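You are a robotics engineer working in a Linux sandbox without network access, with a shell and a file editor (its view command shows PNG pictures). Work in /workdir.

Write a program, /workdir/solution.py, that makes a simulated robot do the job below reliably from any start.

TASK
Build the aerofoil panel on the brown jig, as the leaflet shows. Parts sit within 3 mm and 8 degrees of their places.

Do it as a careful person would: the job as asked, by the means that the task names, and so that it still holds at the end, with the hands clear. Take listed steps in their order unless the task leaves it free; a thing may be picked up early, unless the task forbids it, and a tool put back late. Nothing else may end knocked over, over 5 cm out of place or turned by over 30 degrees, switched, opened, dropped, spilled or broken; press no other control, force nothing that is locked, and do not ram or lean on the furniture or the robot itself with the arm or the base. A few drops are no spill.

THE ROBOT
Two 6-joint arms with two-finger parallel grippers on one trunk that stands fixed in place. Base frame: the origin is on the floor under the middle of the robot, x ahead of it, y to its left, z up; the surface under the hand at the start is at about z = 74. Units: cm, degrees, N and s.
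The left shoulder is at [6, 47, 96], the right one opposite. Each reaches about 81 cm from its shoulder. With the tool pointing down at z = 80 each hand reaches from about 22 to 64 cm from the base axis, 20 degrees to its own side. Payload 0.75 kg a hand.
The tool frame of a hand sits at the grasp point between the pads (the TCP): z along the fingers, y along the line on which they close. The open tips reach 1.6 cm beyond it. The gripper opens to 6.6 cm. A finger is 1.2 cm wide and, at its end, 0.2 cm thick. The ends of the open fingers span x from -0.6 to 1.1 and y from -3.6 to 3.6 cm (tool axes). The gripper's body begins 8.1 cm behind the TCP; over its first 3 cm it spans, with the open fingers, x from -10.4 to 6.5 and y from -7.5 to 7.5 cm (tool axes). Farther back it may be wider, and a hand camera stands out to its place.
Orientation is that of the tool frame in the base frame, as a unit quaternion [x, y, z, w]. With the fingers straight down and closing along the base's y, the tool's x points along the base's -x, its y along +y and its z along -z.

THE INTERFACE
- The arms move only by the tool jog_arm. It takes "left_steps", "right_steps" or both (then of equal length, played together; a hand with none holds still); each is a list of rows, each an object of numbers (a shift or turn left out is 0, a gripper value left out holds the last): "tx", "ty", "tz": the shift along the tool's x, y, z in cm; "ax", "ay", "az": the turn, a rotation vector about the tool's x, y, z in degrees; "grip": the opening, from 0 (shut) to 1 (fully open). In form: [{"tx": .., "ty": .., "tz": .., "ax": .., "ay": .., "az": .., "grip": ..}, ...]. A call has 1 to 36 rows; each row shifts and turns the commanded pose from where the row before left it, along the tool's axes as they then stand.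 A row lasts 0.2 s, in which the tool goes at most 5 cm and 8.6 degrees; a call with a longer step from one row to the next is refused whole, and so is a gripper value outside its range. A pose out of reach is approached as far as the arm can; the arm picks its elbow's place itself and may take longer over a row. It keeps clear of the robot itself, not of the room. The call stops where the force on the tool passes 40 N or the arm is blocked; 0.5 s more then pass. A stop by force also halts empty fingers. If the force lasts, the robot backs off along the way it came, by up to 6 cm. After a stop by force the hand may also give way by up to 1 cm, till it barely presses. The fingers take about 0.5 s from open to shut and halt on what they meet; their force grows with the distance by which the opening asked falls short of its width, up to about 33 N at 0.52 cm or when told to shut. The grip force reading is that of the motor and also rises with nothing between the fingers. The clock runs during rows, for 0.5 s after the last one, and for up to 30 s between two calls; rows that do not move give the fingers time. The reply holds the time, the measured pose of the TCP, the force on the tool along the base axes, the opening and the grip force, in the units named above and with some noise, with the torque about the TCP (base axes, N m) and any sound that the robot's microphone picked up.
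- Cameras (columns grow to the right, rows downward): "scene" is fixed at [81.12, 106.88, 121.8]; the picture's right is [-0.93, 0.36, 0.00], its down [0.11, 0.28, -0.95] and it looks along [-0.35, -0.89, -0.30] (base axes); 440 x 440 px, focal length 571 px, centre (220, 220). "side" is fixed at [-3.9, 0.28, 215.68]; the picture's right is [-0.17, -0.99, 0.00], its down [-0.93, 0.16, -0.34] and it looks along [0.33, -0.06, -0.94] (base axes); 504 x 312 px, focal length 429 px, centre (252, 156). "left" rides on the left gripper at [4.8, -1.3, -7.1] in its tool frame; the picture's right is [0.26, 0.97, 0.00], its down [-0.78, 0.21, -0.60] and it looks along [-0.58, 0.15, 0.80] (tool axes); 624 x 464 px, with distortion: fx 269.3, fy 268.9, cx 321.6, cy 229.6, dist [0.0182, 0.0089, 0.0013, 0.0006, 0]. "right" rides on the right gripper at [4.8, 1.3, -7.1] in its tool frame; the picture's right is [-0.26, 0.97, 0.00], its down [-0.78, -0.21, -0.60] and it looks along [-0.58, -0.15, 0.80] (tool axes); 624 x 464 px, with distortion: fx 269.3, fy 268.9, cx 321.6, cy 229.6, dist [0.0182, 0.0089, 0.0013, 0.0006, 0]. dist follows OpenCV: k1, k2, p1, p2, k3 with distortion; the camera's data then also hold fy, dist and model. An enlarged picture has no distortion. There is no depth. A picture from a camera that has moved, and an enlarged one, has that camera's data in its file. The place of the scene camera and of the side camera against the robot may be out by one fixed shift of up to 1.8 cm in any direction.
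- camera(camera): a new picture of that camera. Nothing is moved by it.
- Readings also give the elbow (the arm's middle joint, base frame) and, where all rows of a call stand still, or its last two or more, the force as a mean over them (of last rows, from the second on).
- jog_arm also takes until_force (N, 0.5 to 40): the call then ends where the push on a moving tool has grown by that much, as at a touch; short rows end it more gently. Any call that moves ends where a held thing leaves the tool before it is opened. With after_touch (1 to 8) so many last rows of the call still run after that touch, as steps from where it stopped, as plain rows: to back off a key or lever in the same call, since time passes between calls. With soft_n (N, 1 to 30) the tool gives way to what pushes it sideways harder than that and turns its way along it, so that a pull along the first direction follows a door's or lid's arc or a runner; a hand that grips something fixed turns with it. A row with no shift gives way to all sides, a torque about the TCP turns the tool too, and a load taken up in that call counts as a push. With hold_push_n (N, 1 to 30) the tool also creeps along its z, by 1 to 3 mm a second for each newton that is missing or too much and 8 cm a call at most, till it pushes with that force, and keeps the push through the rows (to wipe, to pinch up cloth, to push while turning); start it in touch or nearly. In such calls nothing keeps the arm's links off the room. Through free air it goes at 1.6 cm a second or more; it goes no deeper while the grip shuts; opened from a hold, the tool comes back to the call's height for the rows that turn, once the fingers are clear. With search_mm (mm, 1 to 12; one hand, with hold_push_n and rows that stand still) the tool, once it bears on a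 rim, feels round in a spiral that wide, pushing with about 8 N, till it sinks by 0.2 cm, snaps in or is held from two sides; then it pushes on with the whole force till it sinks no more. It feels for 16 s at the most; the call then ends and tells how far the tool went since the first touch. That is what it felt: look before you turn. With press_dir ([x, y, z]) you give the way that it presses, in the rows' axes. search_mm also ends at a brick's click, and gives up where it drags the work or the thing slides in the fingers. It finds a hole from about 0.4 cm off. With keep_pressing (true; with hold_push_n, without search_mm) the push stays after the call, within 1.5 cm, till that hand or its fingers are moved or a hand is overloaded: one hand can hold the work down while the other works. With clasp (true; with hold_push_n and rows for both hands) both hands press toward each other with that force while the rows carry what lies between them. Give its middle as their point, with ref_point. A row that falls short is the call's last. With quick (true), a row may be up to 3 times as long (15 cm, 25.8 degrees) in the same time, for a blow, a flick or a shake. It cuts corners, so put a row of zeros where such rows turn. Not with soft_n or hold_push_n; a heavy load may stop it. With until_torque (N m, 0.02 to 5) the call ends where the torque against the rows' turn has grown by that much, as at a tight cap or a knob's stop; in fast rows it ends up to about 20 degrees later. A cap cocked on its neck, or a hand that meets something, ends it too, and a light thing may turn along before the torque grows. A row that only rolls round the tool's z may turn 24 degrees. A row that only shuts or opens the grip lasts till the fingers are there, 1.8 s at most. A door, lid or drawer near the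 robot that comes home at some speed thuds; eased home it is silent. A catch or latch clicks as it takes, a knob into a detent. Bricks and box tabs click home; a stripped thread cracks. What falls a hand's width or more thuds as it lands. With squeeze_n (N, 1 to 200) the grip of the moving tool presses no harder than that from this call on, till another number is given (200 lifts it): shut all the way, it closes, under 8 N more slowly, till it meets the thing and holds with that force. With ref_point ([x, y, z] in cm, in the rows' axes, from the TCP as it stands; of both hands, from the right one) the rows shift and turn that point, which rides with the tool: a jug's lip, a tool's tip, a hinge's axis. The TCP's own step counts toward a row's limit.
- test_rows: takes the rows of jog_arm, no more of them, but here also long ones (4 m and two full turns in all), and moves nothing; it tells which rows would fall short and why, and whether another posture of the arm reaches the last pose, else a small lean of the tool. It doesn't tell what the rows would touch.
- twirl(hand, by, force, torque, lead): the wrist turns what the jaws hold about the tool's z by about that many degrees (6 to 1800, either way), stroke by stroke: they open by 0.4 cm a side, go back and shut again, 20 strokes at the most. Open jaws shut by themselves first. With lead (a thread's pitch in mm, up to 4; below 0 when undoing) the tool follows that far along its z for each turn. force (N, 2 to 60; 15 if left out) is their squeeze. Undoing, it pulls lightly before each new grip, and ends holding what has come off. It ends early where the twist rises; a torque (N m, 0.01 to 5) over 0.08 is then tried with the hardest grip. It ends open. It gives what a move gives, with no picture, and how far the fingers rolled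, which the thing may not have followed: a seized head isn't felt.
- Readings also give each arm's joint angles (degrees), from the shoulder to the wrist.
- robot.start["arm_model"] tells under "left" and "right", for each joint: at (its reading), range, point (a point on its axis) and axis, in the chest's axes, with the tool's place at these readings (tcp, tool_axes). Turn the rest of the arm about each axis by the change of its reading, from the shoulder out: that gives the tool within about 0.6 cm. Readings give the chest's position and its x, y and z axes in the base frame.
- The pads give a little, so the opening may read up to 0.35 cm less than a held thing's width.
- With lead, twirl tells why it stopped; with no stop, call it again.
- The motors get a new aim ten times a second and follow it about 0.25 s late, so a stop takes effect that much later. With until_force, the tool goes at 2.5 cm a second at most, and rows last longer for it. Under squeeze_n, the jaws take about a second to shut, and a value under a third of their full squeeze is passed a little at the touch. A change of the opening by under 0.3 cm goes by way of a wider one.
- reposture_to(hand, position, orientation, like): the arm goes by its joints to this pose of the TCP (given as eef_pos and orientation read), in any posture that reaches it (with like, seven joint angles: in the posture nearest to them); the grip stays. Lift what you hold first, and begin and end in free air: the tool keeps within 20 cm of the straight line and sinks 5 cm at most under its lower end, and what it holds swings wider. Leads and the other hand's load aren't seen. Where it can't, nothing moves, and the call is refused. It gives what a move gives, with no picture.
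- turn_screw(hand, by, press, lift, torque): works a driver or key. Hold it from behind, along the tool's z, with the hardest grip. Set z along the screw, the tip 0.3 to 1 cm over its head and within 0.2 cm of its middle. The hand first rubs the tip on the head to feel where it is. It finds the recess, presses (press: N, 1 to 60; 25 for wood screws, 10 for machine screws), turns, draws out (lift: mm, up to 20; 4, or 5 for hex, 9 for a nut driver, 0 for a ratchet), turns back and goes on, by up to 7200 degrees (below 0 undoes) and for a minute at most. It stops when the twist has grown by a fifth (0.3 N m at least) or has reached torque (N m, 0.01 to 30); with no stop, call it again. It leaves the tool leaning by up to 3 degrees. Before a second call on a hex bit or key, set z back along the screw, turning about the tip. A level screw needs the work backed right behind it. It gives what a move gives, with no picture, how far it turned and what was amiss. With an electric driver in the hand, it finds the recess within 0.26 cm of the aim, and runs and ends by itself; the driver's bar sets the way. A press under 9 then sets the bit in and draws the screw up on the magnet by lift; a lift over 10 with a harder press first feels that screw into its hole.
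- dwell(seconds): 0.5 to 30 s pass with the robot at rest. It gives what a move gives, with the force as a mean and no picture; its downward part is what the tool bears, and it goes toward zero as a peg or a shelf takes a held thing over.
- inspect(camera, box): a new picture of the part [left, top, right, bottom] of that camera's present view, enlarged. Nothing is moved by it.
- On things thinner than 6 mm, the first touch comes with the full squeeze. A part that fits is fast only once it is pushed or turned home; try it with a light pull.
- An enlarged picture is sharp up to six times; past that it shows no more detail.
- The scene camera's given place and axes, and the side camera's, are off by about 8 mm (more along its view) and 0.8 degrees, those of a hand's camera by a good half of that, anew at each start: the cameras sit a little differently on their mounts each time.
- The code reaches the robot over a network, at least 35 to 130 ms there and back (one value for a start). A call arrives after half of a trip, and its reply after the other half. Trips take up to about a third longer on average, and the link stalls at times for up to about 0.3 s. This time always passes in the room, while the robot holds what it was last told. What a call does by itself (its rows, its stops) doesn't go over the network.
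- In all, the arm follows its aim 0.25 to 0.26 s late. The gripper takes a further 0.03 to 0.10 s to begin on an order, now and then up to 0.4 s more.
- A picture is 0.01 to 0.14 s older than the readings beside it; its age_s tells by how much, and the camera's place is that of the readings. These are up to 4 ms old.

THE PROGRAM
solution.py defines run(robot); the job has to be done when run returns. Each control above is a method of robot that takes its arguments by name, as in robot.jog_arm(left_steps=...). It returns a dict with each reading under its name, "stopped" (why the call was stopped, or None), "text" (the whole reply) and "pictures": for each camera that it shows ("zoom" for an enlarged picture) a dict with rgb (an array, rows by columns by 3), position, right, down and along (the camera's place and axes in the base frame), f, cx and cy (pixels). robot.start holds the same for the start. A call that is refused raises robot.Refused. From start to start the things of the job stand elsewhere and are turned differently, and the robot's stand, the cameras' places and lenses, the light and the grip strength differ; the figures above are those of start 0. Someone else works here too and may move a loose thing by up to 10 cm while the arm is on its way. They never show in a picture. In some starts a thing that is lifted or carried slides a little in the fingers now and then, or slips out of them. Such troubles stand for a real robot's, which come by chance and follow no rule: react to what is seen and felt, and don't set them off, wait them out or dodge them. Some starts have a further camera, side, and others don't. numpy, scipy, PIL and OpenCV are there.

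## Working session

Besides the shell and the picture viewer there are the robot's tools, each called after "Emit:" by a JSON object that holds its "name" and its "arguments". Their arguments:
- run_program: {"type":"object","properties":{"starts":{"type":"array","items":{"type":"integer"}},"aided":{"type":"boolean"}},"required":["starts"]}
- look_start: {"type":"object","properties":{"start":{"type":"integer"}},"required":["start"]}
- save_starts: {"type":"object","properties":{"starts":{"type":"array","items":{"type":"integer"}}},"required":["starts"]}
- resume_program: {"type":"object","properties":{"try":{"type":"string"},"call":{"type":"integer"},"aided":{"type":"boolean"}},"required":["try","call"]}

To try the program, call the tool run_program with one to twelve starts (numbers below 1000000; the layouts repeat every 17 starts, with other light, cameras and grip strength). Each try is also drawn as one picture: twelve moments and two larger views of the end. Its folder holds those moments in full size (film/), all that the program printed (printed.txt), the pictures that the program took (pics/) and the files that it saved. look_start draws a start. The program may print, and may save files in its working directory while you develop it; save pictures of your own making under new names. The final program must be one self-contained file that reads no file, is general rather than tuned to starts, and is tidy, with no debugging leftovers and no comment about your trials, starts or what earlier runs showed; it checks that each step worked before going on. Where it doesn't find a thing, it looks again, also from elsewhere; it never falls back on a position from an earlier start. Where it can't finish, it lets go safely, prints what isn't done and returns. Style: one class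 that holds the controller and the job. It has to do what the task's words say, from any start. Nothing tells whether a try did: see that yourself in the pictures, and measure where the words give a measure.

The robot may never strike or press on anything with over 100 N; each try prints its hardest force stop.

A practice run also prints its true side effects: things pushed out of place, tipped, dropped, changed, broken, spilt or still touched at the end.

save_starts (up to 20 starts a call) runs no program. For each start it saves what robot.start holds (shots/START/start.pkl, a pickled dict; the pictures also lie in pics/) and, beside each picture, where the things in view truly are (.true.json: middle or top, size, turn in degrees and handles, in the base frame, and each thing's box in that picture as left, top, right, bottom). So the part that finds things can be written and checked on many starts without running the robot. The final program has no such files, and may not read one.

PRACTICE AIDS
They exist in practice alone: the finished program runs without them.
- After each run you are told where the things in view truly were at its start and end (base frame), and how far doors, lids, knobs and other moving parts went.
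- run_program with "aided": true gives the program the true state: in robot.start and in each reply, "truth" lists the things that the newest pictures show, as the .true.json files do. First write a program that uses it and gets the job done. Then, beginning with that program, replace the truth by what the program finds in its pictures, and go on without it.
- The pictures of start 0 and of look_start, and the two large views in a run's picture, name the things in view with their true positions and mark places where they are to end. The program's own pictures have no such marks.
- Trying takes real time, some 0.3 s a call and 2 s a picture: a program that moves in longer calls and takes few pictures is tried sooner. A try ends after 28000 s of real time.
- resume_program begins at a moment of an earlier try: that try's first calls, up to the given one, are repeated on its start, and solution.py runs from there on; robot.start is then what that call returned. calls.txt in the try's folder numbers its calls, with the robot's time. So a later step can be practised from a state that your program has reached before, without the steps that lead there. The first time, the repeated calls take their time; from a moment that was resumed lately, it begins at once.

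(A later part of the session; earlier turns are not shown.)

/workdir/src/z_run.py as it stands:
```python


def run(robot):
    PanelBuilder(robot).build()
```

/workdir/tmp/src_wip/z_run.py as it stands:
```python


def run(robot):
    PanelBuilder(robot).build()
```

```bash
cd /workdir; ./mk.sh z_run.py; cat src/a_geom.py src/b_view.py
```

```text
"""Builds the aerofoil panel on its jig with two soft arms that are steered by their hand cameras."""
from collections import namedtuple
from functools import lru_cache

import cv2
import numpy as np
from scipy.sparse.csgraph import dijkstra
from scipy.spatial import ConvexHull
from scipy.spatial.transform import Rotation


# ---------------------------------------------------------------- poses (4 x 4 matrices, cm and degrees)

def pose(p=(0, 0, 0), R=None):
    p, R = np.asarray(p, float), np.eye(3) if R is None else np.asarray(R)
    T = np.zeros(np.broadcast_shapes(p.shape[:-1], R.shape[:-2]) + (4, 4))
    T[..., :3, :3], T[..., :3, 3], T[..., 3, 3] = R, p, 1
    return T


def shift(x=0.0, y=0.0, z=0.0):
    return pose(np.stack(np.broadcast_arrays(x, y, z), -1))


def spin(axis, degrees):
    i, j = {"x": (1, 2), "y": (2, 0), "z": (0, 1)}[axis]
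    c, s = np.cos(np.radians(degrees)), np.sin(np.radians(degrees))
    T = np.tile(np.eye(4), np.shape(c) + (1, 1))
    T[..., i, i], T[..., i, j], T[..., j, i], T[..., j, j] = c, -s, s, c
    return T


def inv(T):
    R = np.swapaxes(T[..., :3, :3], -1, -2)
    return pose(-(R @ T[..., :3, 3:])[..., 0], R)


def exp6(v):
    """The pose of a shift and a rotation vector."""
    v = np.array(v, float)
    return pose(v[..., :3], Rotation.from_rotvec(v[..., 3:], degrees=True).as_matrix())


def log6(T):
    turns = Rotation.from_matrix(T[..., :3, :3].reshape(-1, 3, 3).copy()).as_rotvec(degrees=True)
    return np.concatenate([T[..., :3, 3], turns.reshape(T.shape[:-2] + (3,))], -1)


def adjoint(T):
    """Turns a small motion in the frame T into the same motion in the frame that T is given in."""
    R = T[:3, :3]
    return np.block([[R, np.radians(np.cross(T[:3, 3], R.T).T)], [np.zeros((3, 3)), R]])


def carry(T, points):
    return np.asarray(points, float) @ np.swapaxes(T[..., :3, :3], -1, -2) + (T[..., None, :3, 3] if T.ndim > 2 else T[:3, 3])


def unit(v):
    v = np.asarray(v, float)
    return v / np.maximum(np.linalg.norm(v, axis=-1, keepdims=True), 1e-12)


def apart(A, B):
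    """Distance and angle between two poses."""
    v = log6(inv(A) @ B)
    return np.linalg.norm(v[..., :3], axis=-1), np.linalg.norm(v[..., 3:], axis=-1)


def wrap(degrees):
    return (degrees + 180.0) % 360.0 - 180.0


def doubt(*sigmas):
    """A covariance from six standard deviations, or from one for the shifts and one for the turns."""
    return np.diag(np.repeat(sigmas, 6 // len(sigmas)) ** 2.0)


def grid(*axes):
    return [a.ravel() for a in np.meshgrid(*axes, indexing="ij")]


def shortest_path(lengths, start, end):
    """The length and the nodes of the shortest path in a graph; no nodes if there is none."""
    totals, before = dijkstra(lengths, indices=start, return_predecessors=True)
    path = [end] if np.isfinite(totals[end]) else []
    while path and path[0] != start:
        path.insert(0, before[path[0]])
    return totals[end], path


def pointing(yaw=0.0, ahead=0.0, aside=0.0):
    """The tool pointing down and closing along y, then leant toward +x and +y, then turned about z."""
    return spin("z", yaw) @ spin("x", aside) @ spin("y", 180 - np.asarray(ahead, float))


def leaning(yaw, lean, toward):
    """The tool pointing down and turned about z, then leant toward a heading."""
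    return spin("z", toward) @ spin("y", -lean) @ pointing(yaw - toward)


def backed(tool, distance):
    """A tool's pose drawn back, half along the fingers and half straight up."""
    return pose(np.asarray(distance)[..., None] * unit([0, 0, 1] - tool[..., :3, 2])) @ tool


# ---------------------------------------------------------------- shapes

def ear_clip(polygon):
    """Index triples that fill a plane polygon."""
    P = np.asarray(polygon, float)

    def side(a, b, c):
        return (b[0] - a[0]) * (c[..., 1] - a[1]) - (b[1] - a[1]) * (c[..., 0] - a[0])

    left = list(range(len(P)))
    if sum(side(P[0], P[i], P[i + 1]) for i in range(1, len(P) - 1)) < 0:
        left.reverse()
    triples = []
    while len(left) > 3:
        for k in range(len(left)):
            a, b, c = left[k - 1], left[k], left[(k + 1) % len(left)]
            rest = P[[i for i in left if i not in (a, b, c)]]
            inside = (side(P[a], P[b], rest) > 0) & (side(P[b], P[c], rest) > 0) & (side(P[c], P[a], rest) > 0)
            if side(P[a], P[b], P[c]) >= 0 and not inside.any():
                break
        triples.append((a, b, c))
        del left[k]
    return triples + [tuple(left)]


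class Shape:
    """A rigid form: triangles that hide things, edges that a picture can show, and convex solids to keep off."""

    def __init__(self):
        self.triangles = np.zeros((0, 3, 3))
        self.edges = np.zeros((0, 4, 3))      # two ends and the normals of the two faces
        self.sharp = np.zeros(0, bool)        # the others show only as an outline
        self.solids = []                      # points along the edges, and face planes
        self.cloud = np.zeros((0, 3))         # all those points

    def add_edges(self, rows, sharp):
        self.edges = np.concatenate([self.edges, rows])
        self.sharp = np.r_[self.sharp, np.broadcast_to(sharp, len(rows))]

    def add_face(self, ring):
        normal = np.cross(ring, np.roll(ring, -1, 0)).sum(0)
        flat = np.delete(ring, np.argmax(abs(normal)), 1)
        self.triangles = np.concatenate([self.triangles, ring[np.array(ear_clip(flat))]])

    def add_solid(self, corners):
        hull = ConvexHull(corners)
        lines = [hull.points[hull.vertices]]
        for k, (triple, neighbours) in enumerate(zip(hull.simplices, hull.neighbors)):
            for opposite, other in enumerate(neighbours):
                if other > k and hull.equations[k, :3] @ hull.equations[other, :3] < 0.97:
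                    a, b = hull.points[np.delete(triple, opposite)]
                    lines.append(np.linspace(a, b, int(min(np.linalg.norm(b - a) / 0.45, 40)) + 2)[1:-1])
        self.solids.append((np.concatenate(lines), np.unique(hull.equations.round(4), axis=0)))
        self.cloud = np.concatenate([self.cloud, *lines])
        return self

    def loft(self, a, b, caps=(True, True), rims=(True, True), hollow=False, seams=True, solid=True):
        """The body between two rings of points, or the hole between them. A "foot" rim stands on something."""
        a, b = np.asarray(a, float), np.asarray(b, float)
        axis = unit(np.cross(a, np.roll(a, -1, 0)).sum(0))
        if axis @ (b.mean(0) - a.mean(0)) < 0:
            a, b, axis = a[::-1], b[::-1], -axis
        a2, b2 = np.roll(a, -1, 0), np.roll(b, -1, 0)
        walls = unit(np.cross(b2 - a, b - a2)) * (-1 if hollow else 1)
        before = np.roll(walls, 1, 0)
        self.triangles = np.concatenate([self.triangles, np.stack([a, a2, b2], 1), np.stack([a, b2, b], 1)])
        if seams:
            self.add_edges(np.stack([a, b, before, walls], 1), (before * walls).sum(1) < 0.85)
        for ring, following, normal, cap, rim in ((a, a2, -axis, caps[0], rims[0]), (b, b2, axis, caps[1], rims[1])):
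            if rim:
                other = walls if rim == "foot" else np.broadcast_to(normal, walls.shape)
                self.add_edges(np.stack([ring, following, walls, other], 1), True)
            if cap:
                self.add_face(ring)
        if solid and not hollow:
            self.add_solid(np.r_[a, b])
        return self

    def box(self, x, y, z, standing=False, **options):
        return self.loft(rectangle(x, y, z[0]), rectangle(x, y, z[1]), rims=("foot" if standing else True, True), **options)

    def prism(self, profile, y, **options):
        """A profile in x and z, drawn out along y."""
        return self.loft([(u, y[0], w) for u, w in profile], [(u, y[1], w) for u, w in profile], **options)

    def add(self, other, place):
        self.triangles = np.concatenate([self.triangles, carry(place, other.triangles)])
        self.add_edges(np.concatenate([carry(place, other.edges[:, :2]), other.edges[:, 2:] @ place[:3, :3].T], 1), other.sharp)
        return self

    def rests(self):
        """The poses in which the shape lies still on the plane z = 0, with its middle over the origin."""
        hull, middle = ConvexHull(self.cloud), self.solids[0][0].mean(0)
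        found = []
        for plane in hull.equations[np.argsort(hull.equations[:, 2])]:
            height = -(plane[:3] @ middle + plane[3])
            foot = middle + (height - 0.002) * plane[:3]
            if (hull.equations[:, :3] @ foot + hull.equations[:, 3]).max() < 0 and all(T[2, :3] @ plane[:3] > -0.97 for T in found):
                turn = Rotation.align_vectors([[0, 0, -1]], [plane[:3]])[0].as_matrix()
                found.append(pose([0, 0, height], turn) @ pose(-middle))
        return np.array(found)

    def ends(self):
        """Points on the axes of the shape, near its ends."""
        low, high = self.solids[0][0].min(0), self.solids[0][0].max(0)
        return (low + high) / 2 + np.r_[np.eye(3)[:2], -np.eye(3)[:2]] * np.maximum((high - low) / 2 - 0.4, 0)

    def points(self, step):
        """Points along the edges, with the number of the edge that each lies on."""
        a, b = self.edges[:, 0], self.edges[:, 1]
        counts = np.maximum(1, np.round(np.linalg.norm(b - a, axis=1) / step)).astype(int)
        index = np.repeat(np.arange(len(a)), counts)
        t = (np.arange(len(index)) - (np.cumsum(counts) - counts)[index] + 0.5) / counts[index]
        return a[index] + t[:, None] * (b - a)[index], index

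    def surface(self, count, random):
        """Points that are spread evenly over the faces, and the normals there."""
        a, b, c = np.moveaxis(self.triangles, 1, 0)
        normals = np.cross(b - a, c - a)
        areas = np.linalg.norm(normals, axis=1).cumsum()
        chosen = np.searchsorted(areas, (np.arange(count) + 0.5) / count * areas[-1])
        return np.einsum("nk,nkd->nd", random.dirichlet([1, 1, 1], count), self.triangles[chosen]), unit(normals[chosen])

    def gap(self, points, far):
        """How near points come to the solids (below 0: inside), up to far."""
        def within(chosen, corners):
            for axis, (low, high) in enumerate(zip(corners.min(0) - far, corners.max(0) + far)):
                values = points[chosen, axis]
                chosen = chosen[(values > low) & (values < high)]
            return chosen

        result = np.full(len(points), float(far))
        close = within(np.arange(len(points)), self.cloud)
        for corners, planes in self.solids if len(close) else ():
            near = within(close, corners)
            result[near] = np.minimum(result[near], (points[near] @ planes[:, :3].T + planes[:, 3]).max(1))
        return result

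    def clearance(self, other, places, far):
        """How near another shape comes at each of its places in this one's frame, up to far."""
        result = np.full(len(places), float(far))
        low, high = other.cloud.min(0), other.cloud.max(0)
        middles, halves = carry(places, [(low + high) / 2])[:, 0], abs(places[:, :3, :3]) @ (high - low) / 2 + far
        near = ((middles + halves > self.cloud.min(0)) & (middles - halves < self.cloud.max(0))).all(1)
        if near.any():
            for a, b, T in ((self, other, places[near]), (other, self, inv(places[near]))):
                result[near] = np.minimum(result[near], a.gap(carry(T, b.cloud).reshape(-1, 3), far).reshape(len(T), -1).min(1))
        return result


def rectangle(x, y, z):
    return [(x[0], y[0], z), (x[1], y[0], z), (x[1], y[1], z), (x[0], y[1], z)]


def circle(u, v, radius, n=16):
    t = np.arange(n) * 2 * np.pi / n
    return np.c_[u + radius * np.cos(t), v + radius * np.sin(t)]


def level(ring, z):
    return [(u, v, z) for u, v in ring]


def span(middle, half):
    return middle - half, middle + half


def hidden(points, triangles, slack=0.04):
    """Which points lie behind a triangle; both are given in a camera's frame."""
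    result = np.zeros(len(points), bool)
    triangles = triangles[triangles[:, :, 2].max(1) > 0.5]
    if not len(points) or not len(triangles):
        return result
    flat = (points[:, :2] / points[:, 2:]).astype(np.float32)
    corners = (triangles[:, :, :2] / np.maximum(triangles[:, :, 2:], 1e-3)).astype(np.float32)
    low, high = corners.min(1), corners.max(1)
    near = ((low <= flat.max(0)) & (high >= flat.min(0))).all(1)
    triangles, low, high = triangles[near], low[near], high[near]
    i, j = np.nonzero((flat[:, :1] >= low[:, 0]) & (flat[:, :1] <= high[:, 0])
                      & (flat[:, 1:] >= low[:, 1]) & (flat[:, 1:] <= high[:, 1]))
    a, b, c = triangles[:, 0], triangles[:, 1], triangles[:, 2]
    sides = np.stack([np.cross(a, b), np.cross(b, c), np.cross(c, a)], 1)
    volume = (sides[:, 0] * c).sum(1)
    weights = np.einsum("nkd,nd->nk", sides[j], points[i]) / np.where(abs(volume) < 1e-9, np.inf, volume)[j, None]
    behind = (weights.min(1) > 0) & (weights.sum(1) > 1 + slack / np.linalg.norm(points[i], axis=1))
    result[i[behind]] = True
    return result


# ---------------------------------------------------------------- pictures

Fit = namedtuple("Fit", "place spread share quality count")


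def grown(mask, size):
    return cv2.dilate(mask.astype(np.uint8), np.ones((size, size), np.uint8)) > 0


def closed(mask, size):
    """A mask with its gaps filled; ~closed(~mask) is one without its specks."""
    return ~grown(~grown(mask, size), size)


class View:
    """One picture without distortion. Its camera's place in the room and what screens the view are set by its taker."""

    maps = {}

    def __init__(self, picture):
        self.f, self.centre = float(picture["f"]), np.array([picture["cx"], picture["cy"]]) - 0.5
        axes = np.c_[picture["right"], picture["down"], picture["along"]]
        self.camera = pose(picture["position"], Rotation.from_matrix(axes).as_matrix())
        self.rgb = picture["rgb"].astype(np.float32)
        self.height, self.width = self.rgb.shape[:2]
        self.valid = np.ones((self.height, self.width), np.uint8)
        if "dist" in picture:
            key = (self.f, picture["fy"], *self.centre, *picture["dist"])
            if key not in View.maps:
                K = np.array([[self.f, 0, self.centre[0]], [0, picture["fy"], self.centre[1]], [0, 0, 1]])
                ideal = K.copy()
                ideal[1, 1] = self.f
                View.maps[key] = cv2.initUndistortRectifyMap(
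                    K, np.array(picture["dist"], float), None, ideal, (self.width, self.height), cv2.CV_32FC1)
            self.rgb = np.maximum(cv2.remap(self.rgb, *View.maps[key], cv2.INTER_CUBIC, borderMode=cv2.BORDER_REPLICATE), 0)
            self.valid = cv2.remap(self.valid, *View.maps[key], cv2.INTER_NEAREST)
        self.valid = cv2.erode(self.valid, np.ones((7, 7), np.uint8), borderValue=0)
        self.tone = cv2.GaussianBlur(self.rgb, (0, 0), 0.6) + 25.0

    def pixel(self, points):
        """Pixels of points that are given in the camera's frame."""
        return self.f * points[..., :2] / np.maximum(points[..., 2:], 1e-3) + self.centre

    def project(self, points):
        return self.pixel(carry(inv(self.camera), points))

    def ground(self, pixels, z):
        """Where the rays of pixels meet a level plane."""
        flat = (np.asarray(pixels, float) - self.centre) / self.f
        rays = np.concatenate([flat, np.ones(flat.shape[:-1] + (1,))], -1) @ self.camera[:3, :3].T
        return self.camera[:3, 3] + rays * (z - self.camera[2, 3]) / np.minimum(rays[..., 2:], -1e-3)

    def inside(self, pixels):
        u, v = np.moveaxis(np.round(np.clip(pixels, -1, 9999)).astype(int), -1, 0)
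        ok = (u >= 0) & (v >= 0) & (u < self.width) & (v < self.height)
        ok[ok] = self.valid[v[ok], u[ok]] > 0
        return ok

    @staticmethod
    def sample(image, pixels):
        if not pixels.size:
            return np.zeros(pixels.shape[:-1] + image.shape[2:], image.dtype)
        pixels = np.clip(pixels, -9, 9999).astype(np.float32)
        flat = pixels.reshape(len(pixels), -1, 2)
        values = cv2.remap(image, flat[..., 0], flat[..., 1], cv2.INTER_LINEAR, borderMode=cv2.BORDER_REPLICATE)
        return values.reshape(pixels.shape[:-1] + image.shape[2:])

    def silhouette(self, shape, place, mask=None, corner=(0, 0)):
        """Paints the solids of a shape, whose place is in the camera's frame, into a mask with this corner."""
        mask = np.zeros_like(self.valid) if mask is None else mask
        for cloud, _ in shape.solids:
            seen = carry(place, cloud)
            pixels = np.clip(self.pixel(seen[seen[:, 2] > 1]) - corner, -4000, 4000)
            if len(pixels) > 2:
                cv2.fillConvexPoly(mask, cv2.convexHull(np.round(pixels * 4).astype(np.int32)), 1, shift=2)
        return mask

    def edges(self, shape, place, screens, spacing=3.0):
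        """Points on the edges of a shape that the camera sees, their normals in the picture, and their edges' numbers.

        The shape's place and the other triangles that may hide it are given in the camera's frame."""
        depth = max(6.0, np.linalg.norm(carry(place, shape.edges[:, 0]), axis=1).mean())
        points, index = shape.points(spacing * depth / self.f)
        edges = shape.edges[index]
        toward = unit(inv(place)[:3, 3] - points)
        facing = np.stack([(edges[:, 2] * toward).sum(1), (edges[:, 3] * toward).sum(1)], 1)
        keep = (facing.max(1) > 0.03) & (shape.sharp[index] | (facing.min(1) <= 0.03))
        seen = carry(place, points)
        keep &= (seen[:, 2] > 2) & self.inside(self.pixel(seen))
        keep[keep] = ~hidden(seen[keep], np.concatenate([screens, carry(place, shape.triangles)]))
        tangent = self.pixel(carry(place, points + 0.01 * unit(edges[:, 1] - edges[:, 0]))) - self.pixel(seen)
        keep &= np.linalg.norm(tangent, axis=1) * seen[:, 2] / self.f > 0.002
        return points[keep], unit(tangent[keep])[:, ::-1] * [1, -1], index[keep]

    @staticmethod
    def rarity(normals):
        """Weights for edge points, so that the few that run across count as much as the many that run along."""
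        bins = (np.arctan2(*normals.T) % np.pi / np.pi * 12).astype(int) % 12
        counts = np.bincount(bins, minlength=12)
        weights = 1 / (8 + counts + np.roll(counts, 1) + np.roll(counts, -1))[bins]
        return weights / weights.sum()

    def steps_across(self, pixels, normals, reach):
        """For each point the three clearest colour steps along its normal: offsets and strengths."""
        offsets = np.arange(-reach - 1.5, reach + 1.6, 0.5)
        along = normals[:, ::-1] * [1, -1]
        line = pixels[:, None] + offsets[:, None] * normals[:, None]
        tone = sum(self.sample(self.tone, line + k * along[:, None]) for k in (-1.2, 0, 1.2)) / 3
        slope = tone[:, 2:] - tone[:, :-2]
        size = np.linalg.norm(slope, axis=2)
        slope = slope / cv2.blur(tone, (9, 1))[:, 1:-1]
        strength = np.linalg.norm(slope + 1.5 * (slope - slope.mean(2, keepdims=True)), axis=2)
        before, here, after = size[:, :-2], size[:, 1:-1], size[:, 2:]
        peaks = np.where((here >= before) & (here > after), strength[:, 1:-1], 0)
        exact = offsets[2:-2] + 0.25 * (before - after) / np.minimum(before - 2 * here + after, -1e-9)
        best = np.argsort(-peaks, axis=1)[:, :3]
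        return np.take_along_axis(exact, best, 1), np.take_along_axis(peaks, best, 1)

    def fit(self, shape, expected, spread, screens, reaches=(4, 2), start=None):
        """Lays a shape's edges on those of the picture. Its place is in the camera's frame, its spread in its own.

        The shape may also show a little stouter or slimmer than it is, and points of one edge count for less each.
        Gives the place, its covariance, and the share (plain and by rarity) and the number of the points that were found."""
        prior = np.pad(np.linalg.inv(spread), (0, 1))
        prior[6, 6] = 0.025 ** -2
        place = expected if start is None else start
        for reach in reaches:
            points, normals, index = self.edges(shape, place, screens)
            if len(points) < 8:
                return Fit(expected, spread, 0.0, 0.0, 0)
            seen = carry(place, points)
            offsets, strengths = self.steps_across(self.pixel(seen), normals, reach)
            clarity = np.clip((strengths - 0.035) / 0.1, 0, 1) / (1 + np.bincount(index)[index, None] / 10)
            slope = np.c_[normals, -(normals * seen[:, :2]).sum(1) / seen[:, 2]] * (self.f / seen[:, 2:]) @ place[:3, :3]
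            J = np.c_[slope, np.radians(np.cross(points, slope)), (slope * unit(shape.edges[index, 2:].sum(1))).sum(1)]
            x, gone, rows = np.zeros(7), np.r_[log6(inv(expected) @ place), 0], np.arange(len(points))
            for k in range(9):
                misses = offsets - (J @ x)[:, None]
                weights = clarity * np.exp(-(misses / max(0.7, 1.2 * reach * 0.75 ** k)) ** 2)
                best = weights.argmax(1)
                miss, weight = misses[rows, best], weights[rows, best] / 0.5
                H = prior + J.T @ (J * weight[:, None])
                x += np.linalg.solve(H, J.T @ (weight * miss) - prior @ (gone + x))
            place = place @ exp6(x[:6])
        found = ((abs(misses) < 0.9) & (strengths > 0.05)).any(1)
        quality = (np.exp(-(misses / 0.9) ** 2) * np.clip(strengths / 0.1, 0, 1) ** 2).max(1) @ self.rarity(normals)
        return Fit(place, np.linalg.inv(H)[:6, :6], found.mean(), quality, int(found.sum()))

    def scores(self, outline, places, width):
        """How clear a step there is, about width pixels wide, under edge points at each of many places."""
        points, normals, _ = outline
        smooth = np.log(cv2.GaussianBlur(self.tone, (0, 0), 0.6 * width))
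        smooth += 1.5 * (smooth - smooth.mean(2, keepdims=True))
        result = []
        for batch in np.array_split(places, len(places) // 2000 + 1):
            pixels = self.pixel(carry(batch, points))
            step = self.sample(smooth, pixels + width * normals) - self.sample(smooth, pixels - width * normals)
            result.append((np.tanh(np.linalg.norm(step, axis=2) / 0.5) * self.inside(pixels)) @ self.rarity(normals))
        return np.concatenate(result)
```

```bash
cd /workdir; cat src/c_arm.py src/d_shapes.py src/d_kinds.py
```

```text
# ---------------------------------------------------------------- the arms

class Arm:
    """The geometry of one arm (waist, shoulder, elbow, forearm roll, wrist pitch, tool roll) and what is known of it."""

    USED = [0, 1, 3, 4, 5, 6]
    PLAY = np.array([0.33, 0.8, 0.35, 0.12, 0.12, 0.12])    # how far friction keeps a moving joint behind its aim

    def __init__(self, name, start):
        model = start["arm_model"][name]
        at, point, axis = (np.array(model[key])[self.USED] for key in ("at", "point", "axis"))
        self.name, self.side = name, np.sign(point[1, 1])
        self.signs = np.array([np.sign(axis[0, 2]), 1, 1] * 2)[[0, 1, 2, 3, 4, 0]]
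        self.limits = np.sort(np.array(model["range"])[self.USED] * self.signs[:, None], axis=1)
        self.shoulder = point[1] + start["chest position"]
        self.upper = carry(inv(spin("z", at[0] * self.signs[0]) @ spin("y", at[1])), point[2] - point[1]) * [1, 0, 1]
        self.forearm = np.linalg.norm(point[4] - point[2])
        self.hand = np.linalg.norm(model["tcp"] - point[4])
        self.home = shift(30, 42 * self.side, 104) @ pointing()
        self.errors = np.zeros(15)      # of the joints' zeros, the hand's seat and the shoulder's place
        self.trim = np.eye(4)           # what the last picture added to these, valid near where it was taken
        self.slack = np.zeros(6)        # where in its play each joint's aim stands
        self.sag = np.zeros(6)          # the load as last seen in free air
        self.adrift, self.parked = True, False
        self.held = self.hold = self.anchor = self.span = self.body = None
        self.misses = 0                 # how often the held part did not go in by this grasp
        self.update(start)
        self.aim = self.q.copy()
        self.mount = inv(self.forward(self.q)) @ View(start["pictures"][name]).camera

    def elbow(self, q):
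        return shift(*self.shoulder) @ spin("z", q[..., 0]) @ spin("y", q[..., 1]) @ shift(*self.upper)

    def forward(self, q):
        """The tool's pose as the motors read it."""
        wrist = self.elbow(q) @ spin("y", q[..., 2]) @ shift(z=self.forearm)
        return wrist @ spin("z", q[..., 3]) @ spin("y", q[..., 4]) @ spin("z", q[..., 5]) @ shift(z=self.hand)

    def inverse(self, T):
        """Joint angles for poses, elbow up and wrist bent down; not a number where they are out of reach."""
        x, y, z = np.moveaxis(T[..., :3, 3] - self.hand * T[..., :3, 2] - self.shoulder, -1, 0)
        upper, crank = np.linalg.norm(self.upper), np.arctan2(self.upper[0], self.upper[2])
        cosine = (x * x + y * y + z * z - upper ** 2 - self.forearm ** 2) / (2 * upper * self.forearm)
        bend = np.arccos(np.where(abs(cosine) < 1, cosine, np.nan))
        slope = np.arctan2(np.hypot(x, y), z) - np.arctan2(self.forearm * np.sin(bend), upper + self.forearm * np.cos(bend))
        q = np.degrees([np.arctan2(y, x), slope - crank, bend + crank])
        R = inv(spin("z", q[0]) @ spin("y", q[1] + q[2])) @ T
        wrist = np.degrees([np.arctan2(R[..., 1, 2], R[..., 0, 2]), np.arccos(np.clip(R[..., 2, 2], -1, 1)),
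                            np.arctan2(R[..., 2, 1], -R[..., 2, 0])])
        return np.moveaxis(np.concatenate([q, wrist]), 0, -1)

    def update(self, reply):
        """Takes the readings, each of them rounded, together to find the joint angles."""
        read = {key[len(self.name) + 1:]: np.array(value) for key, value in reply.items() if key.startswith(self.name + "_")}
        q = read["joint angles"][self.USED] * self.signs + np.r_[np.zeros((1, 6)), np.eye(6) * 0.1]
        tool = pose(read["eef_pos"], Rotation.from_quat(read["orientation"]).as_matrix())
        misses = np.c_[log6(inv(tool) @ self.forward(q)) / np.repeat([0.012, 0.04], 3),
                       (self.elbow(q)[:, :3, 3] - read["elbow"]) / 0.012, (q - q[0]) / 0.035]
        self.q = q[0] - 0.1 * np.linalg.lstsq((misses[1:] - misses[0]).T, misses[0], rcond=None)[0]
        self.width = float(read["grip_width"])

    def calibrated(self, q, errors):
        return pose(errors[..., 12:]) @ self.forward(q + errors[..., :6]) @ exp6(errors[..., 6:12])

    def tool(self, q=None):
        """Where the fingers truly are at these joint readings."""
        return self.trim @ self.calibrated(self.q if q is None else q, self.errors)

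    def joints(self, tool):
        """The joint readings at which the fingers truly are at this pose."""
        return self.inverse(pose(-self.errors[12:]) @ inv(self.trim) @ tool @ inv(exp6(self.errors[6:12]))) - self.errors[:6]

    def room(self, q):
        """By how many degrees a posture stays inside the joints' ranges, short of a straight elbow or wrist."""
        low, high = self.limits[:, 0].copy(), self.limits[:, 1].copy()
        low[2:5], high[3] = (28, -115, 10), 115
        return np.nan_to_num(np.minimum(q - low, high - q).min(-1), nan=-99.0)

    def droop(self, q):
        """How far the aim has to stand off each joint for it to bear the arm's weight."""
        heights = (self.forward(q + np.r_[np.zeros((1, 6)), np.eye(6)]) @ shift(z=-10))[:, 2, 3]
        return (heights[1:] - heights[0]) * [0, 1.38, 0.93, 5.7, 4, 0]

    def load(self):
        """How far the aim stands off each joint beyond what weight and friction account for."""
        return self.aim - self.slack - self.droop(self.q) - self.q

    def strain(self):
        """How far beyond the hand its aim lies because it bears on something."""
        return self.forward(self.q + self.load() - self.sag)[:3, 3] - self.forward(self.q)[:3, 3]

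    def grips(self, width):
        return max(width - 0.55, 0.4 * width) < self.width < width + 0.4

    def spine(self, q):
        """Points along the forearm (eight) and on to the hand's body."""
        elbow, tool = self.elbow(q)[..., :3, 3], self.forward(q)
        wrist, body = (tool[..., :3, 3] - back * tool[..., :3, 2] for back in (self.hand, 10))
        return np.moveaxis(np.concatenate([np.linspace(elbow, wrist, 8), np.linspace(wrist, body, 4)[1:]]), 0, -2)


def elbow_room(one, q_one, other, q_other):
    """The room between the forearm of either arm and the other arm."""
    distances = np.linalg.norm(one.spine(q_one)[..., None, :] - other.spine(q_other)[..., None, :, :], axis=-1)
    distances[..., 8:, 8:] = np.inf
    return distances.min((-1, -2)) - 11


# ---------------------------------------------------------------- the things (x along the chord, y along the span)

TABLE = 74.0
BOARD = 1.85                                  # the jig's thickness; its origin is the middle of its top
STATIONS = np.array([-16.2, -11.5, -6.9, -2.3, 2.3, 6.9, 11.5, 16.2])
TABS = (-5.4, 5.2)


def fingers(width):
    """The ends of the two fingers in the tool's frame; the picture shows only their outline."""
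    shape = Shape()
    for s in (-1, 1):
        shape.loft(rectangle((-0.26, 0.74), (s * width / 2, s * (width / 2 + 0.18)), 1.62),
                   rectangle((-1.73, 1.58), (s * (width / 2 + 0.41), s * (width / 2 + 1.97)), -2.5), rims=(True, False))
    shape.sharp[:] = False
    return shape


def finger_screens(width):
    shape = Shape()
    for s in (-1, 1):
        shape.loft(rectangle((-0.3, 0.8), (s * (width / 2 - 0.02), s * (width / 2 + 0.24)), 1.68),
                   rectangle((-3.7, 2.8), (s * (width / 2 + 0.83), s * (width / 2 + 3.9)), -7.0), solid=False)
        shape.box((-1, 3.05), (s * (width / 2 + 0.88), s * (width / 2 + 2.5)), (-7, -5.1), solid=False)
    return shape.triangles


def opened(width, by=1.4):
    return np.round(np.minimum(width + by, 6.6), 1)


@lru_cache(None)
def gripper(width):
    """The hand as solids. All but the ends of the fingers are grown by the room that they need."""
    shape = Shape()
    shape.triangles = finger_screens(width)
    for s in (-1, 1):
        rings = [rectangle(x, (s * (width / 2 + inner), s * (width / 2 + outer)), z) for z, x, inner, outer in
                 ((1.62, (-0.26, 0.74), 0, 0.18), (-2.5, (-1.8, 1.65), 0.3, 2.0), (-8, (-4.0, 3.2), 0.3, 4.0))]
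        shape.add_solid(rings[0] + rings[1]).add_solid(rings[1] + rings[2])
    for x, y, z in ((span(0, 3.1), span(0, 8.3), (-11.6, -7.0)), ((2.5, 7.2), span(0, 3.0), (-11, -5.8)),
                    ((-11.6, -3), span(0, 3.2), (-15.4, -8.9)), (span(0, 3.9), span(0, 3.9), (-25, -11))):
        shape.add_solid(rectangle(x, y, z[0]) + rectangle(x, y, z[1]))
    return shape


def jig():
    shape = Shape().box(span(0, 9.47), span(0, 18.96), (-BOARD, 0), True, caps=(False, False))
    for y in STATIONS:
        half = 0.34 if abs(y) > 16 else 0.24
        for x in TABS:
            shape.loft(rectangle(span(x, 0.75), span(y, half), -0.19), rectangle(span(x, 0.84), span(y, half + 0.09), 0),
                       caps=(False, False), rims=("foot", True), hollow=True, seams=False)
    shape.prism([(-8.5, 0), (-7.53, 0), (-8.11, 0.38), (-8.58, 0.38)], span(0, 16.5))
    for x in (-2.2, 1.8):
        shape.box(span(x, 0.15), span(0, 1.2), (0, 0.46), True)
    for end in (-1, 1):
        for s in (-1, 1):
            shape.loft(rectangle((-3.28 + s * 0.425, -3.28 + s), (end * 16.68, end * 18.3), 0),
                       rectangle((-3.28 + s * 0.6, -3.28 + s), (end * 16.68, end * 18.3), 0.71), rims=("foot", True))
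        shape.loft(rectangle(span(-3.28, 0.44), (end * 17.65, end * 18.4), 0),
                   rectangle(span(-3.28, 0.44), (end * 17.8, end * 18.4), 0.71), rims=("foot", True))
    return shape


NOSE = [(-3.87, 2.59), (-4.77, 2.55), (-5.9, 2.37), (-6.87, 2.08), (-7.49, 1.83), (-8.07, 1.4), (-8.27, 0.93), (-8.07, 0.52),
        (-7.49, 0.16), (-6.75, 0)]


def rib(half, holes):
    def tab(x):
        return [(x - 0.71, 0), (x - 0.71, -0.95), (x - 0.56, -1.1), (x + 0.56, -1.1), (x + 0.71, -0.95), (x + 0.71, 0)]

    profile = (NOSE + tab(TABS[0]) + [(-3.87, 0), (-3.72, 0.15), (-3.72, 0.8), (-2.86, 0.8), (-2.86, 0.15), (-2.71, 0)] + tab(TABS[1])
               + [(8.73, 0), (8.73, 0.28), (6.2, 1.02), (3.51, 1.7), (3.36, 1.56), (3.36, 0.98), (2.5, 0.98), (2.5, 1.8), (2.35, 1.96),
                  (0.7, 2.24), (-1.0, 2.46), (-2.71, 2.58), (-2.86, 2.43), (-2.86, 1.8), (-3.72, 1.8), (-3.72, 2.44)])
    shape = Shape().prism(profile, span(0, half), solid=False)
    for ring in ([p for p in profile if p[1] >= 0], tab(TABS[0]), tab(TABS[1])):
        shape.add_solid([(x, y, z) for x, z in ring for y in span(0, half)])
    ring = circle(0, 0, 1, 14)
    for x, z, radius, length in holes:
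        shape.prism(ring * radius + [x, z] + np.sign(ring[:, :1]) * [length, 0], span(0, half), caps=(False, False), hollow=True, seams=False)
    return shape


def nose_block():
    """Its origin lies 6 cm before the jig's."""
    profile = [(2.08, 0), (2.23, 0.15), (2.23, 2.59)] + [(x + 6, z) for x, z in NOSE[1:]]
    return Shape().prism([(x, max(z, 0.12)) for x, z in profile], span(0, 2.05)).add_solid(rectangle((-0.8, 2.1), span(0, 1.9), 0) + [(0, 0, 1)])


def pitot():
    shape = nose_block().loft(rectangle((-0.46, 1.25), span(0, 0.29), 2.3), rectangle((-0.46, 1.25), span(0, 0.29), 4.58), rims=(False, True))
    ring = circle(0, 4.3, 0.15, 12)
    return shape.loft([(-3.45, *p) for p in ring], [(-0.46, *p) for p in ring], rims=(False, False))


def tray():
    def ring(x, y, z):
        return rectangle(span(0, x), span(0, y), z)

    bare = dict(caps=(False, False), solid=False)
    shape = Shape().add_solid(ring(1.69, 2.04, 1.55) + ring(1.69, 2.04, 0.25) + ring(1.55, 1.9, 0))
    shape.loft(ring(1.69, 2.04, 0.25), ring(1.69, 2.04, 1.55), **bare)
    shape.loft(ring(1.55, 1.9, 0), ring(1.69, 2.04, 0.25), rims=(True, False), **bare)
    shape.loft(ring(0.63, 1.19, 0), ring(0.63, 1.19, 1.39), rims=(True, False), hollow=True, **bare)
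    shape.loft(ring(0.63, 1.19, 1.39), ring(0.77, 1.33, 1.55), hollow=True, **bare)
    for inner, outer in ((ring(0.77, 1.33, 1.549), ring(1.69, 2.04, 1.55)), (ring(0.63, 1.19, 0), ring(1.55, 1.9, 0.001))):
        shape.loft(inner, outer, rims=(False, False), seams=False, **bare)
    return shape


def servo():
    shape = Shape().box(span(0, 0.595), span(0, 1.15), (0, 2.28)).box(span(0, 0.595), span(0, 1.59), (1.58, 1.79))
    ring = circle(0, 0.56, 0.575)
    return shape.loft(level(ring, 2.28), level(ring, 2.66), rims=("foot", True)).loft(level(ring, 2.86), level(ring, 3.03))


def spar():
    return Shape().box(span(0, 0.4), span(0, 17.6), span(0, 0.4))


def tube():
    return Shape().prism(circle(0, 0, 0.4, 24), span(0, 17.6))


def rack():
    """Its origin is the middle of its top."""
    return Shape().box(span(0, 7.0), span(0, 10.4), (-1.6, 0), True)


def stand():
    """The two bars that the spars lie on, with their pegs. Its origin is the middle between their tops."""
    shape = Shape()
    for y in (-11, 11):
        shape.box(span(0, 4.4), span(y, 0.8), (-1.2, 0), True)
        for x in (-3.65, -2.35, -0.65, 0.65, 2.35, 3.65):
            shape.box(span(x, 0.14), span(y, 0.8), (0, 0.6), True)
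    return shape


def leaflet():
    """Its origin is the middle of its front foot; only its front shows edges."""
    front = np.array([(0, -21, 0.45), (0, 21, 0.45), (14.7, 21, 26.1), (14.7, -21, 26.1)])
    shape = Shape().loft(front, front + [0.15, 0, -0.1], solid=False)
    return shape.add_solid([(x, y, z) for x, z in ((-0.1, 0), (-0.1, 0.5), (14.7, 26.3), (30, 0)) for y in (-21, 21)])


def trunk():
    """The slab that the arms stand on, in the base frame."""
    return Shape().add_solid([(x, y, z) for x in (-20, 17.5) for y in (-70, 70) for z in (60, 84)])


def room():
    """The table, the other work on its left half and the wall at its right end, in the jig's frame."""
    shape = Shape().add_solid([(x, y, z) for x in (-26, 44) for y in (-56, 130) for z in (-9, -BOARD)])
    shape.add_solid([(x, y, z) for x in (-26, 44) for y in (47.5, 130) for z in (-9, 0.8)])
    return shape.add_solid([(x, y, z) for x in (-90, 44) for y in (-70, -55.3) for z in (-9, 70)])


def jaws(width, floor, frames=np.eye(4), xs=(0,), leans=(0,), cost=0.0):
    """Grasps that close along a frame's y and reach down to its z = floor: the tool's pose, the width and a cost."""
    x, lean, flip = grid(xs, leans, (0, 180))
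    tools = shift(x, 0, floor + 0.5 * abs(np.sin(np.radians(lean)))) @ pointing(0, lean) @ spin("z", flip) @ shift(-0.24, 0, -1.62)
    return [(frame @ tool, width, cost + abs(slant) / 45) for frame in frames.reshape(-1, 4, 4) for tool, slant in zip(tools, lean)]


def all_round(axis, width, middle, depth=0.3):
    """Grasps from every side that close along an axis of a part."""
    frame = {"x": spin("z", 90), "y": np.eye(4), "z": spin("x", 90)}[axis]
    return jaws(width, -depth, pose(middle) @ frame @ spin("y", np.arange(0, 360, 30)), cost=3)


class Kind:
    """A kind of part: its form, its colour by warmth (red over blue), redness (over green) and brightness, and its grasps."""

    def __init__(self, name, shape, colour, grasps, spots, turns=(), twins=(), squeeze=200, drops=(0,), white=None,
                 shoves=(), play=(0.3, 0.3, 0.6, 3, 6, 2), clarity=0.1):
        self.name, self.shape, self.colour, self.squeeze = name, shape, colour, squeeze
        self.turns = np.array([np.eye(4), *turns])       # those that leave it looking the same
        self.twins = np.reshape(twins, (-1, 4, 4))       # those that could be mistaken for it
        self.drops = np.array(drops)                     # the heights from which it slides home by itself
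        self.spots = np.array(spots)                     # where it may be pressed on
        self.shoves = shoves                             # where, and which way, it may be pushed from the side
        self.white = white                               # points on a white piece of it
        self.play = play                                 # how far it may lie off its seat
        self.clarity = clarity                           # how well it has to show there
        self.sizes = np.sort(np.ptp(shape.cloud, axis=0))
        self.long, self.slender = bool(self.sizes[2] > 30), bool(self.sizes[2] > 10)
        self.rests = shape.rests()
        self.grasps = [grasp for grasp in grasps if shape.clearance(gripper(round(grasp[1] + 0.2, 1)), grasp[0][None], 0.1)[0] > 0]


def kinds():
    ends, across, leans = (np.eye(4), spin("z", 180)), spin("z", 90), np.arange(-45, 46, 15)
    bar_spots, rib_spots = [(0, y, 0.4) for y in (-13.8, 0, 13.8)], [(-4.6, 0, 2.55), (0, 0, 2.33), (4.2, 0, 1.52)]

    def upset(axis, height):
        return shift(z=height) @ spin(axis, 180)

    def bar_grasps(floor):
        return [grasp for y in np.arange(-3, 4) * 4.6 for grasp in jaws(0.8, floor, across, [y], leans, abs(y) / 3)]

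    def rib_grasps(width):
        upright = [grasp for x, floor, cost in ((-6.8, 0.8, 5), (-4.5, 1.1, 3), (-2.1, 1.1, 1), (-0.1, 1.1, 0), (1.9, 0.7, 1), (4.6, 0.3, 3),
                                                (6.6, 0.15, 5)) for grasp in jaws(width, floor, xs=[x], leans=leans, cost=cost)]
        return (upright + jaws(width, -1.2, spin("y", 180), (-1.9, 2.1), (-45, 0, 45), 3)
                + jaws(2.5, 0.03 - width / 2, shift(-1, 0, 1.25) @ spin("x", np.array([90, -90])), leans=(-20, 0, 20), cost=3))

    def nose_grasps():
        return all_round("y", 4.1, (0.4, 0, 1.3)) + all_round("x", 4.5, (0, 0, 1.0), 0.4) + all_round("z", 2.55, (1.2, 0, 1.28))

    return {kind.name: kind for kind in (
        Kind("spruce spar", spar(), lambda warm, red, bright: (warm > 0.32) & (red < 0.4), bar_grasps(-0.28), bar_spots,
             [end @ spin("y", roll) for end in ends for roll in (0, 90, 180, 270)][1:]),
        Kind("carbon tube", tube(), lambda warm, red, bright: (bright < -0.55) & (abs(warm) < 0.25), bar_grasps(-0.35), bar_spots,
             [end @ spin("y", roll) for end in ends for roll in (0, -30, -15, 15, 30)][1:]),
        Kind("plywood rib", rib(0.2, [(-5.89, 1.16, 0.58, 0), (-0.23, 1.13, 0.51, 1.22)]),
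             lambda warm, red, bright: (warm > 0.15) & (warm < 0.46), rib_grasps(0.4), rib_spots),
        Kind("end rib", rib(0.3, [(-0.27, 1.13, 0.28, 0)]),
             lambda warm, red, bright: ((warm < -0.15) | (abs(warm - 0.3) < 0.15)) & (bright < -0.4), rib_grasps(0.6), rib_spots),
        Kind("foam block", nose_block(), lambda warm, red, bright: (warm < -0.12) & (warm > -0.45) & (red < 0.48 * warm),
             jaws(4.1, 1.65, xs=[1.1], leans=leans) + nose_grasps(), [(0.8, 0, 2.48)],
             twins=[ends[1], upset("x", 2.6), upset("y", 2.6)], squeeze=8, drops=(1.05,), play=(0.8, 0.1, 0.5, 1, 9, 1), clarity=1.55,
             shoves=[((-2.27, 0, 0.87), (1, 0, 0)), ((2.23, 0, 0.5), (-1, 0, 0))]),
        Kind("tray", tray(), lambda warm, red, bright: (bright > 0.11) & (abs(warm - 0.05) < 0.14),
             jaws(3.38, 0.72, across, (-0.8, 0, 0.8), np.arange(-30, 31, 10)) + jaws(4.08, 0.8, leans=leans, cost=1)
             + all_round("x", 3.38, (0, 0, 0.8)) + all_round("y", 4.08, (0, 0, 0.8))
             + all_round("z", 1.55, (1.15, 0, 0.78)) + all_round("z", 1.55, (-1.15, 0, 0.78)),
             [(-1.23, 0, 1.55), (1.23, 0, 1.55)], ends[1:], [upset("x", 1.55)], drops=(0, 1.75)),
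        Kind("servo", servo(), lambda warm, red, bright: (warm < -0.42) & (bright > -1.05),
             jaws(1.19, 1.65, across, leans=leans) + jaws(2.3, 1.85, leans=leans, cost=1.5)
             + all_round("x", 1.19, (0, 0, 1.1), 0.2) + all_round("y", 2.3, (0, 0, 0.8), 0.2), [(0, 0.4, 3.03)],
             twins=ends[1:], drops=(0, 0.4), white=level(circle(0, 0.56, 0.35, 8), 2.95)),
        Kind("pitot block", pitot(), lambda warm, red, bright: (warm > 0.8) & (red > 0.42),
             jaws(0.58, 3.0, xs=[0.4], leans=leans) + all_round("y", 0.58, (0.4, 0, 3.7), 0.2) + nose_grasps(), [(0.4, 0, 4.58)],
             twins=ends[1:]))}


class Thing:
    """Something in the room. A part has a kind, and a seat once it lies where it belongs."""

    def __init__(self, shape, place=None, kind=None):
        self.shape, self.place, self.kind = shape, place, kind
        self.seat, self.merit = None, 0.0
        self.felt_at = None     # where it was last known to be in the fingers
        self.askew = False      # it was found fallen, and need not lie on a level face
        self.stuck = False      # it lies near its seat and pressing did not bring it home


class Seat:
    """Where a part belongs on the jig, and how deep it goes in between its neighbours."""

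    def __init__(self, name, place, depth):
        self.name, self.place, self.depth = name, place, depth


def leaflet_steps():
    bays = (STATIONS[1:] + STATIONS[:-1]) / 2 + [0.05, 0, 0, 0, 0, 0, -0.05]
    return ([Seat("spruce spar", shift(-3.28, 0, 0.4), 0.7)]
            + [Seat("end rib" if abs(y) > 16 else "plywood rib", shift(y=y), 1.1) for y in STATIONS]
            + [Seat("foam block", shift(-6, y), 2.6) for y in np.delete(bays, 3)]
            + [Seat("tray", shift(-0.2), 2.5), Seat("servo", shift(-0.2), 1.55), Seat("spruce spar", shift(-3.29, 0, 2.2), 0.8),
               Seat("carbon tube", shift(2.93, 0, 1.38), 1.0), Seat("pitot block", shift(-6), 2.6)])
```

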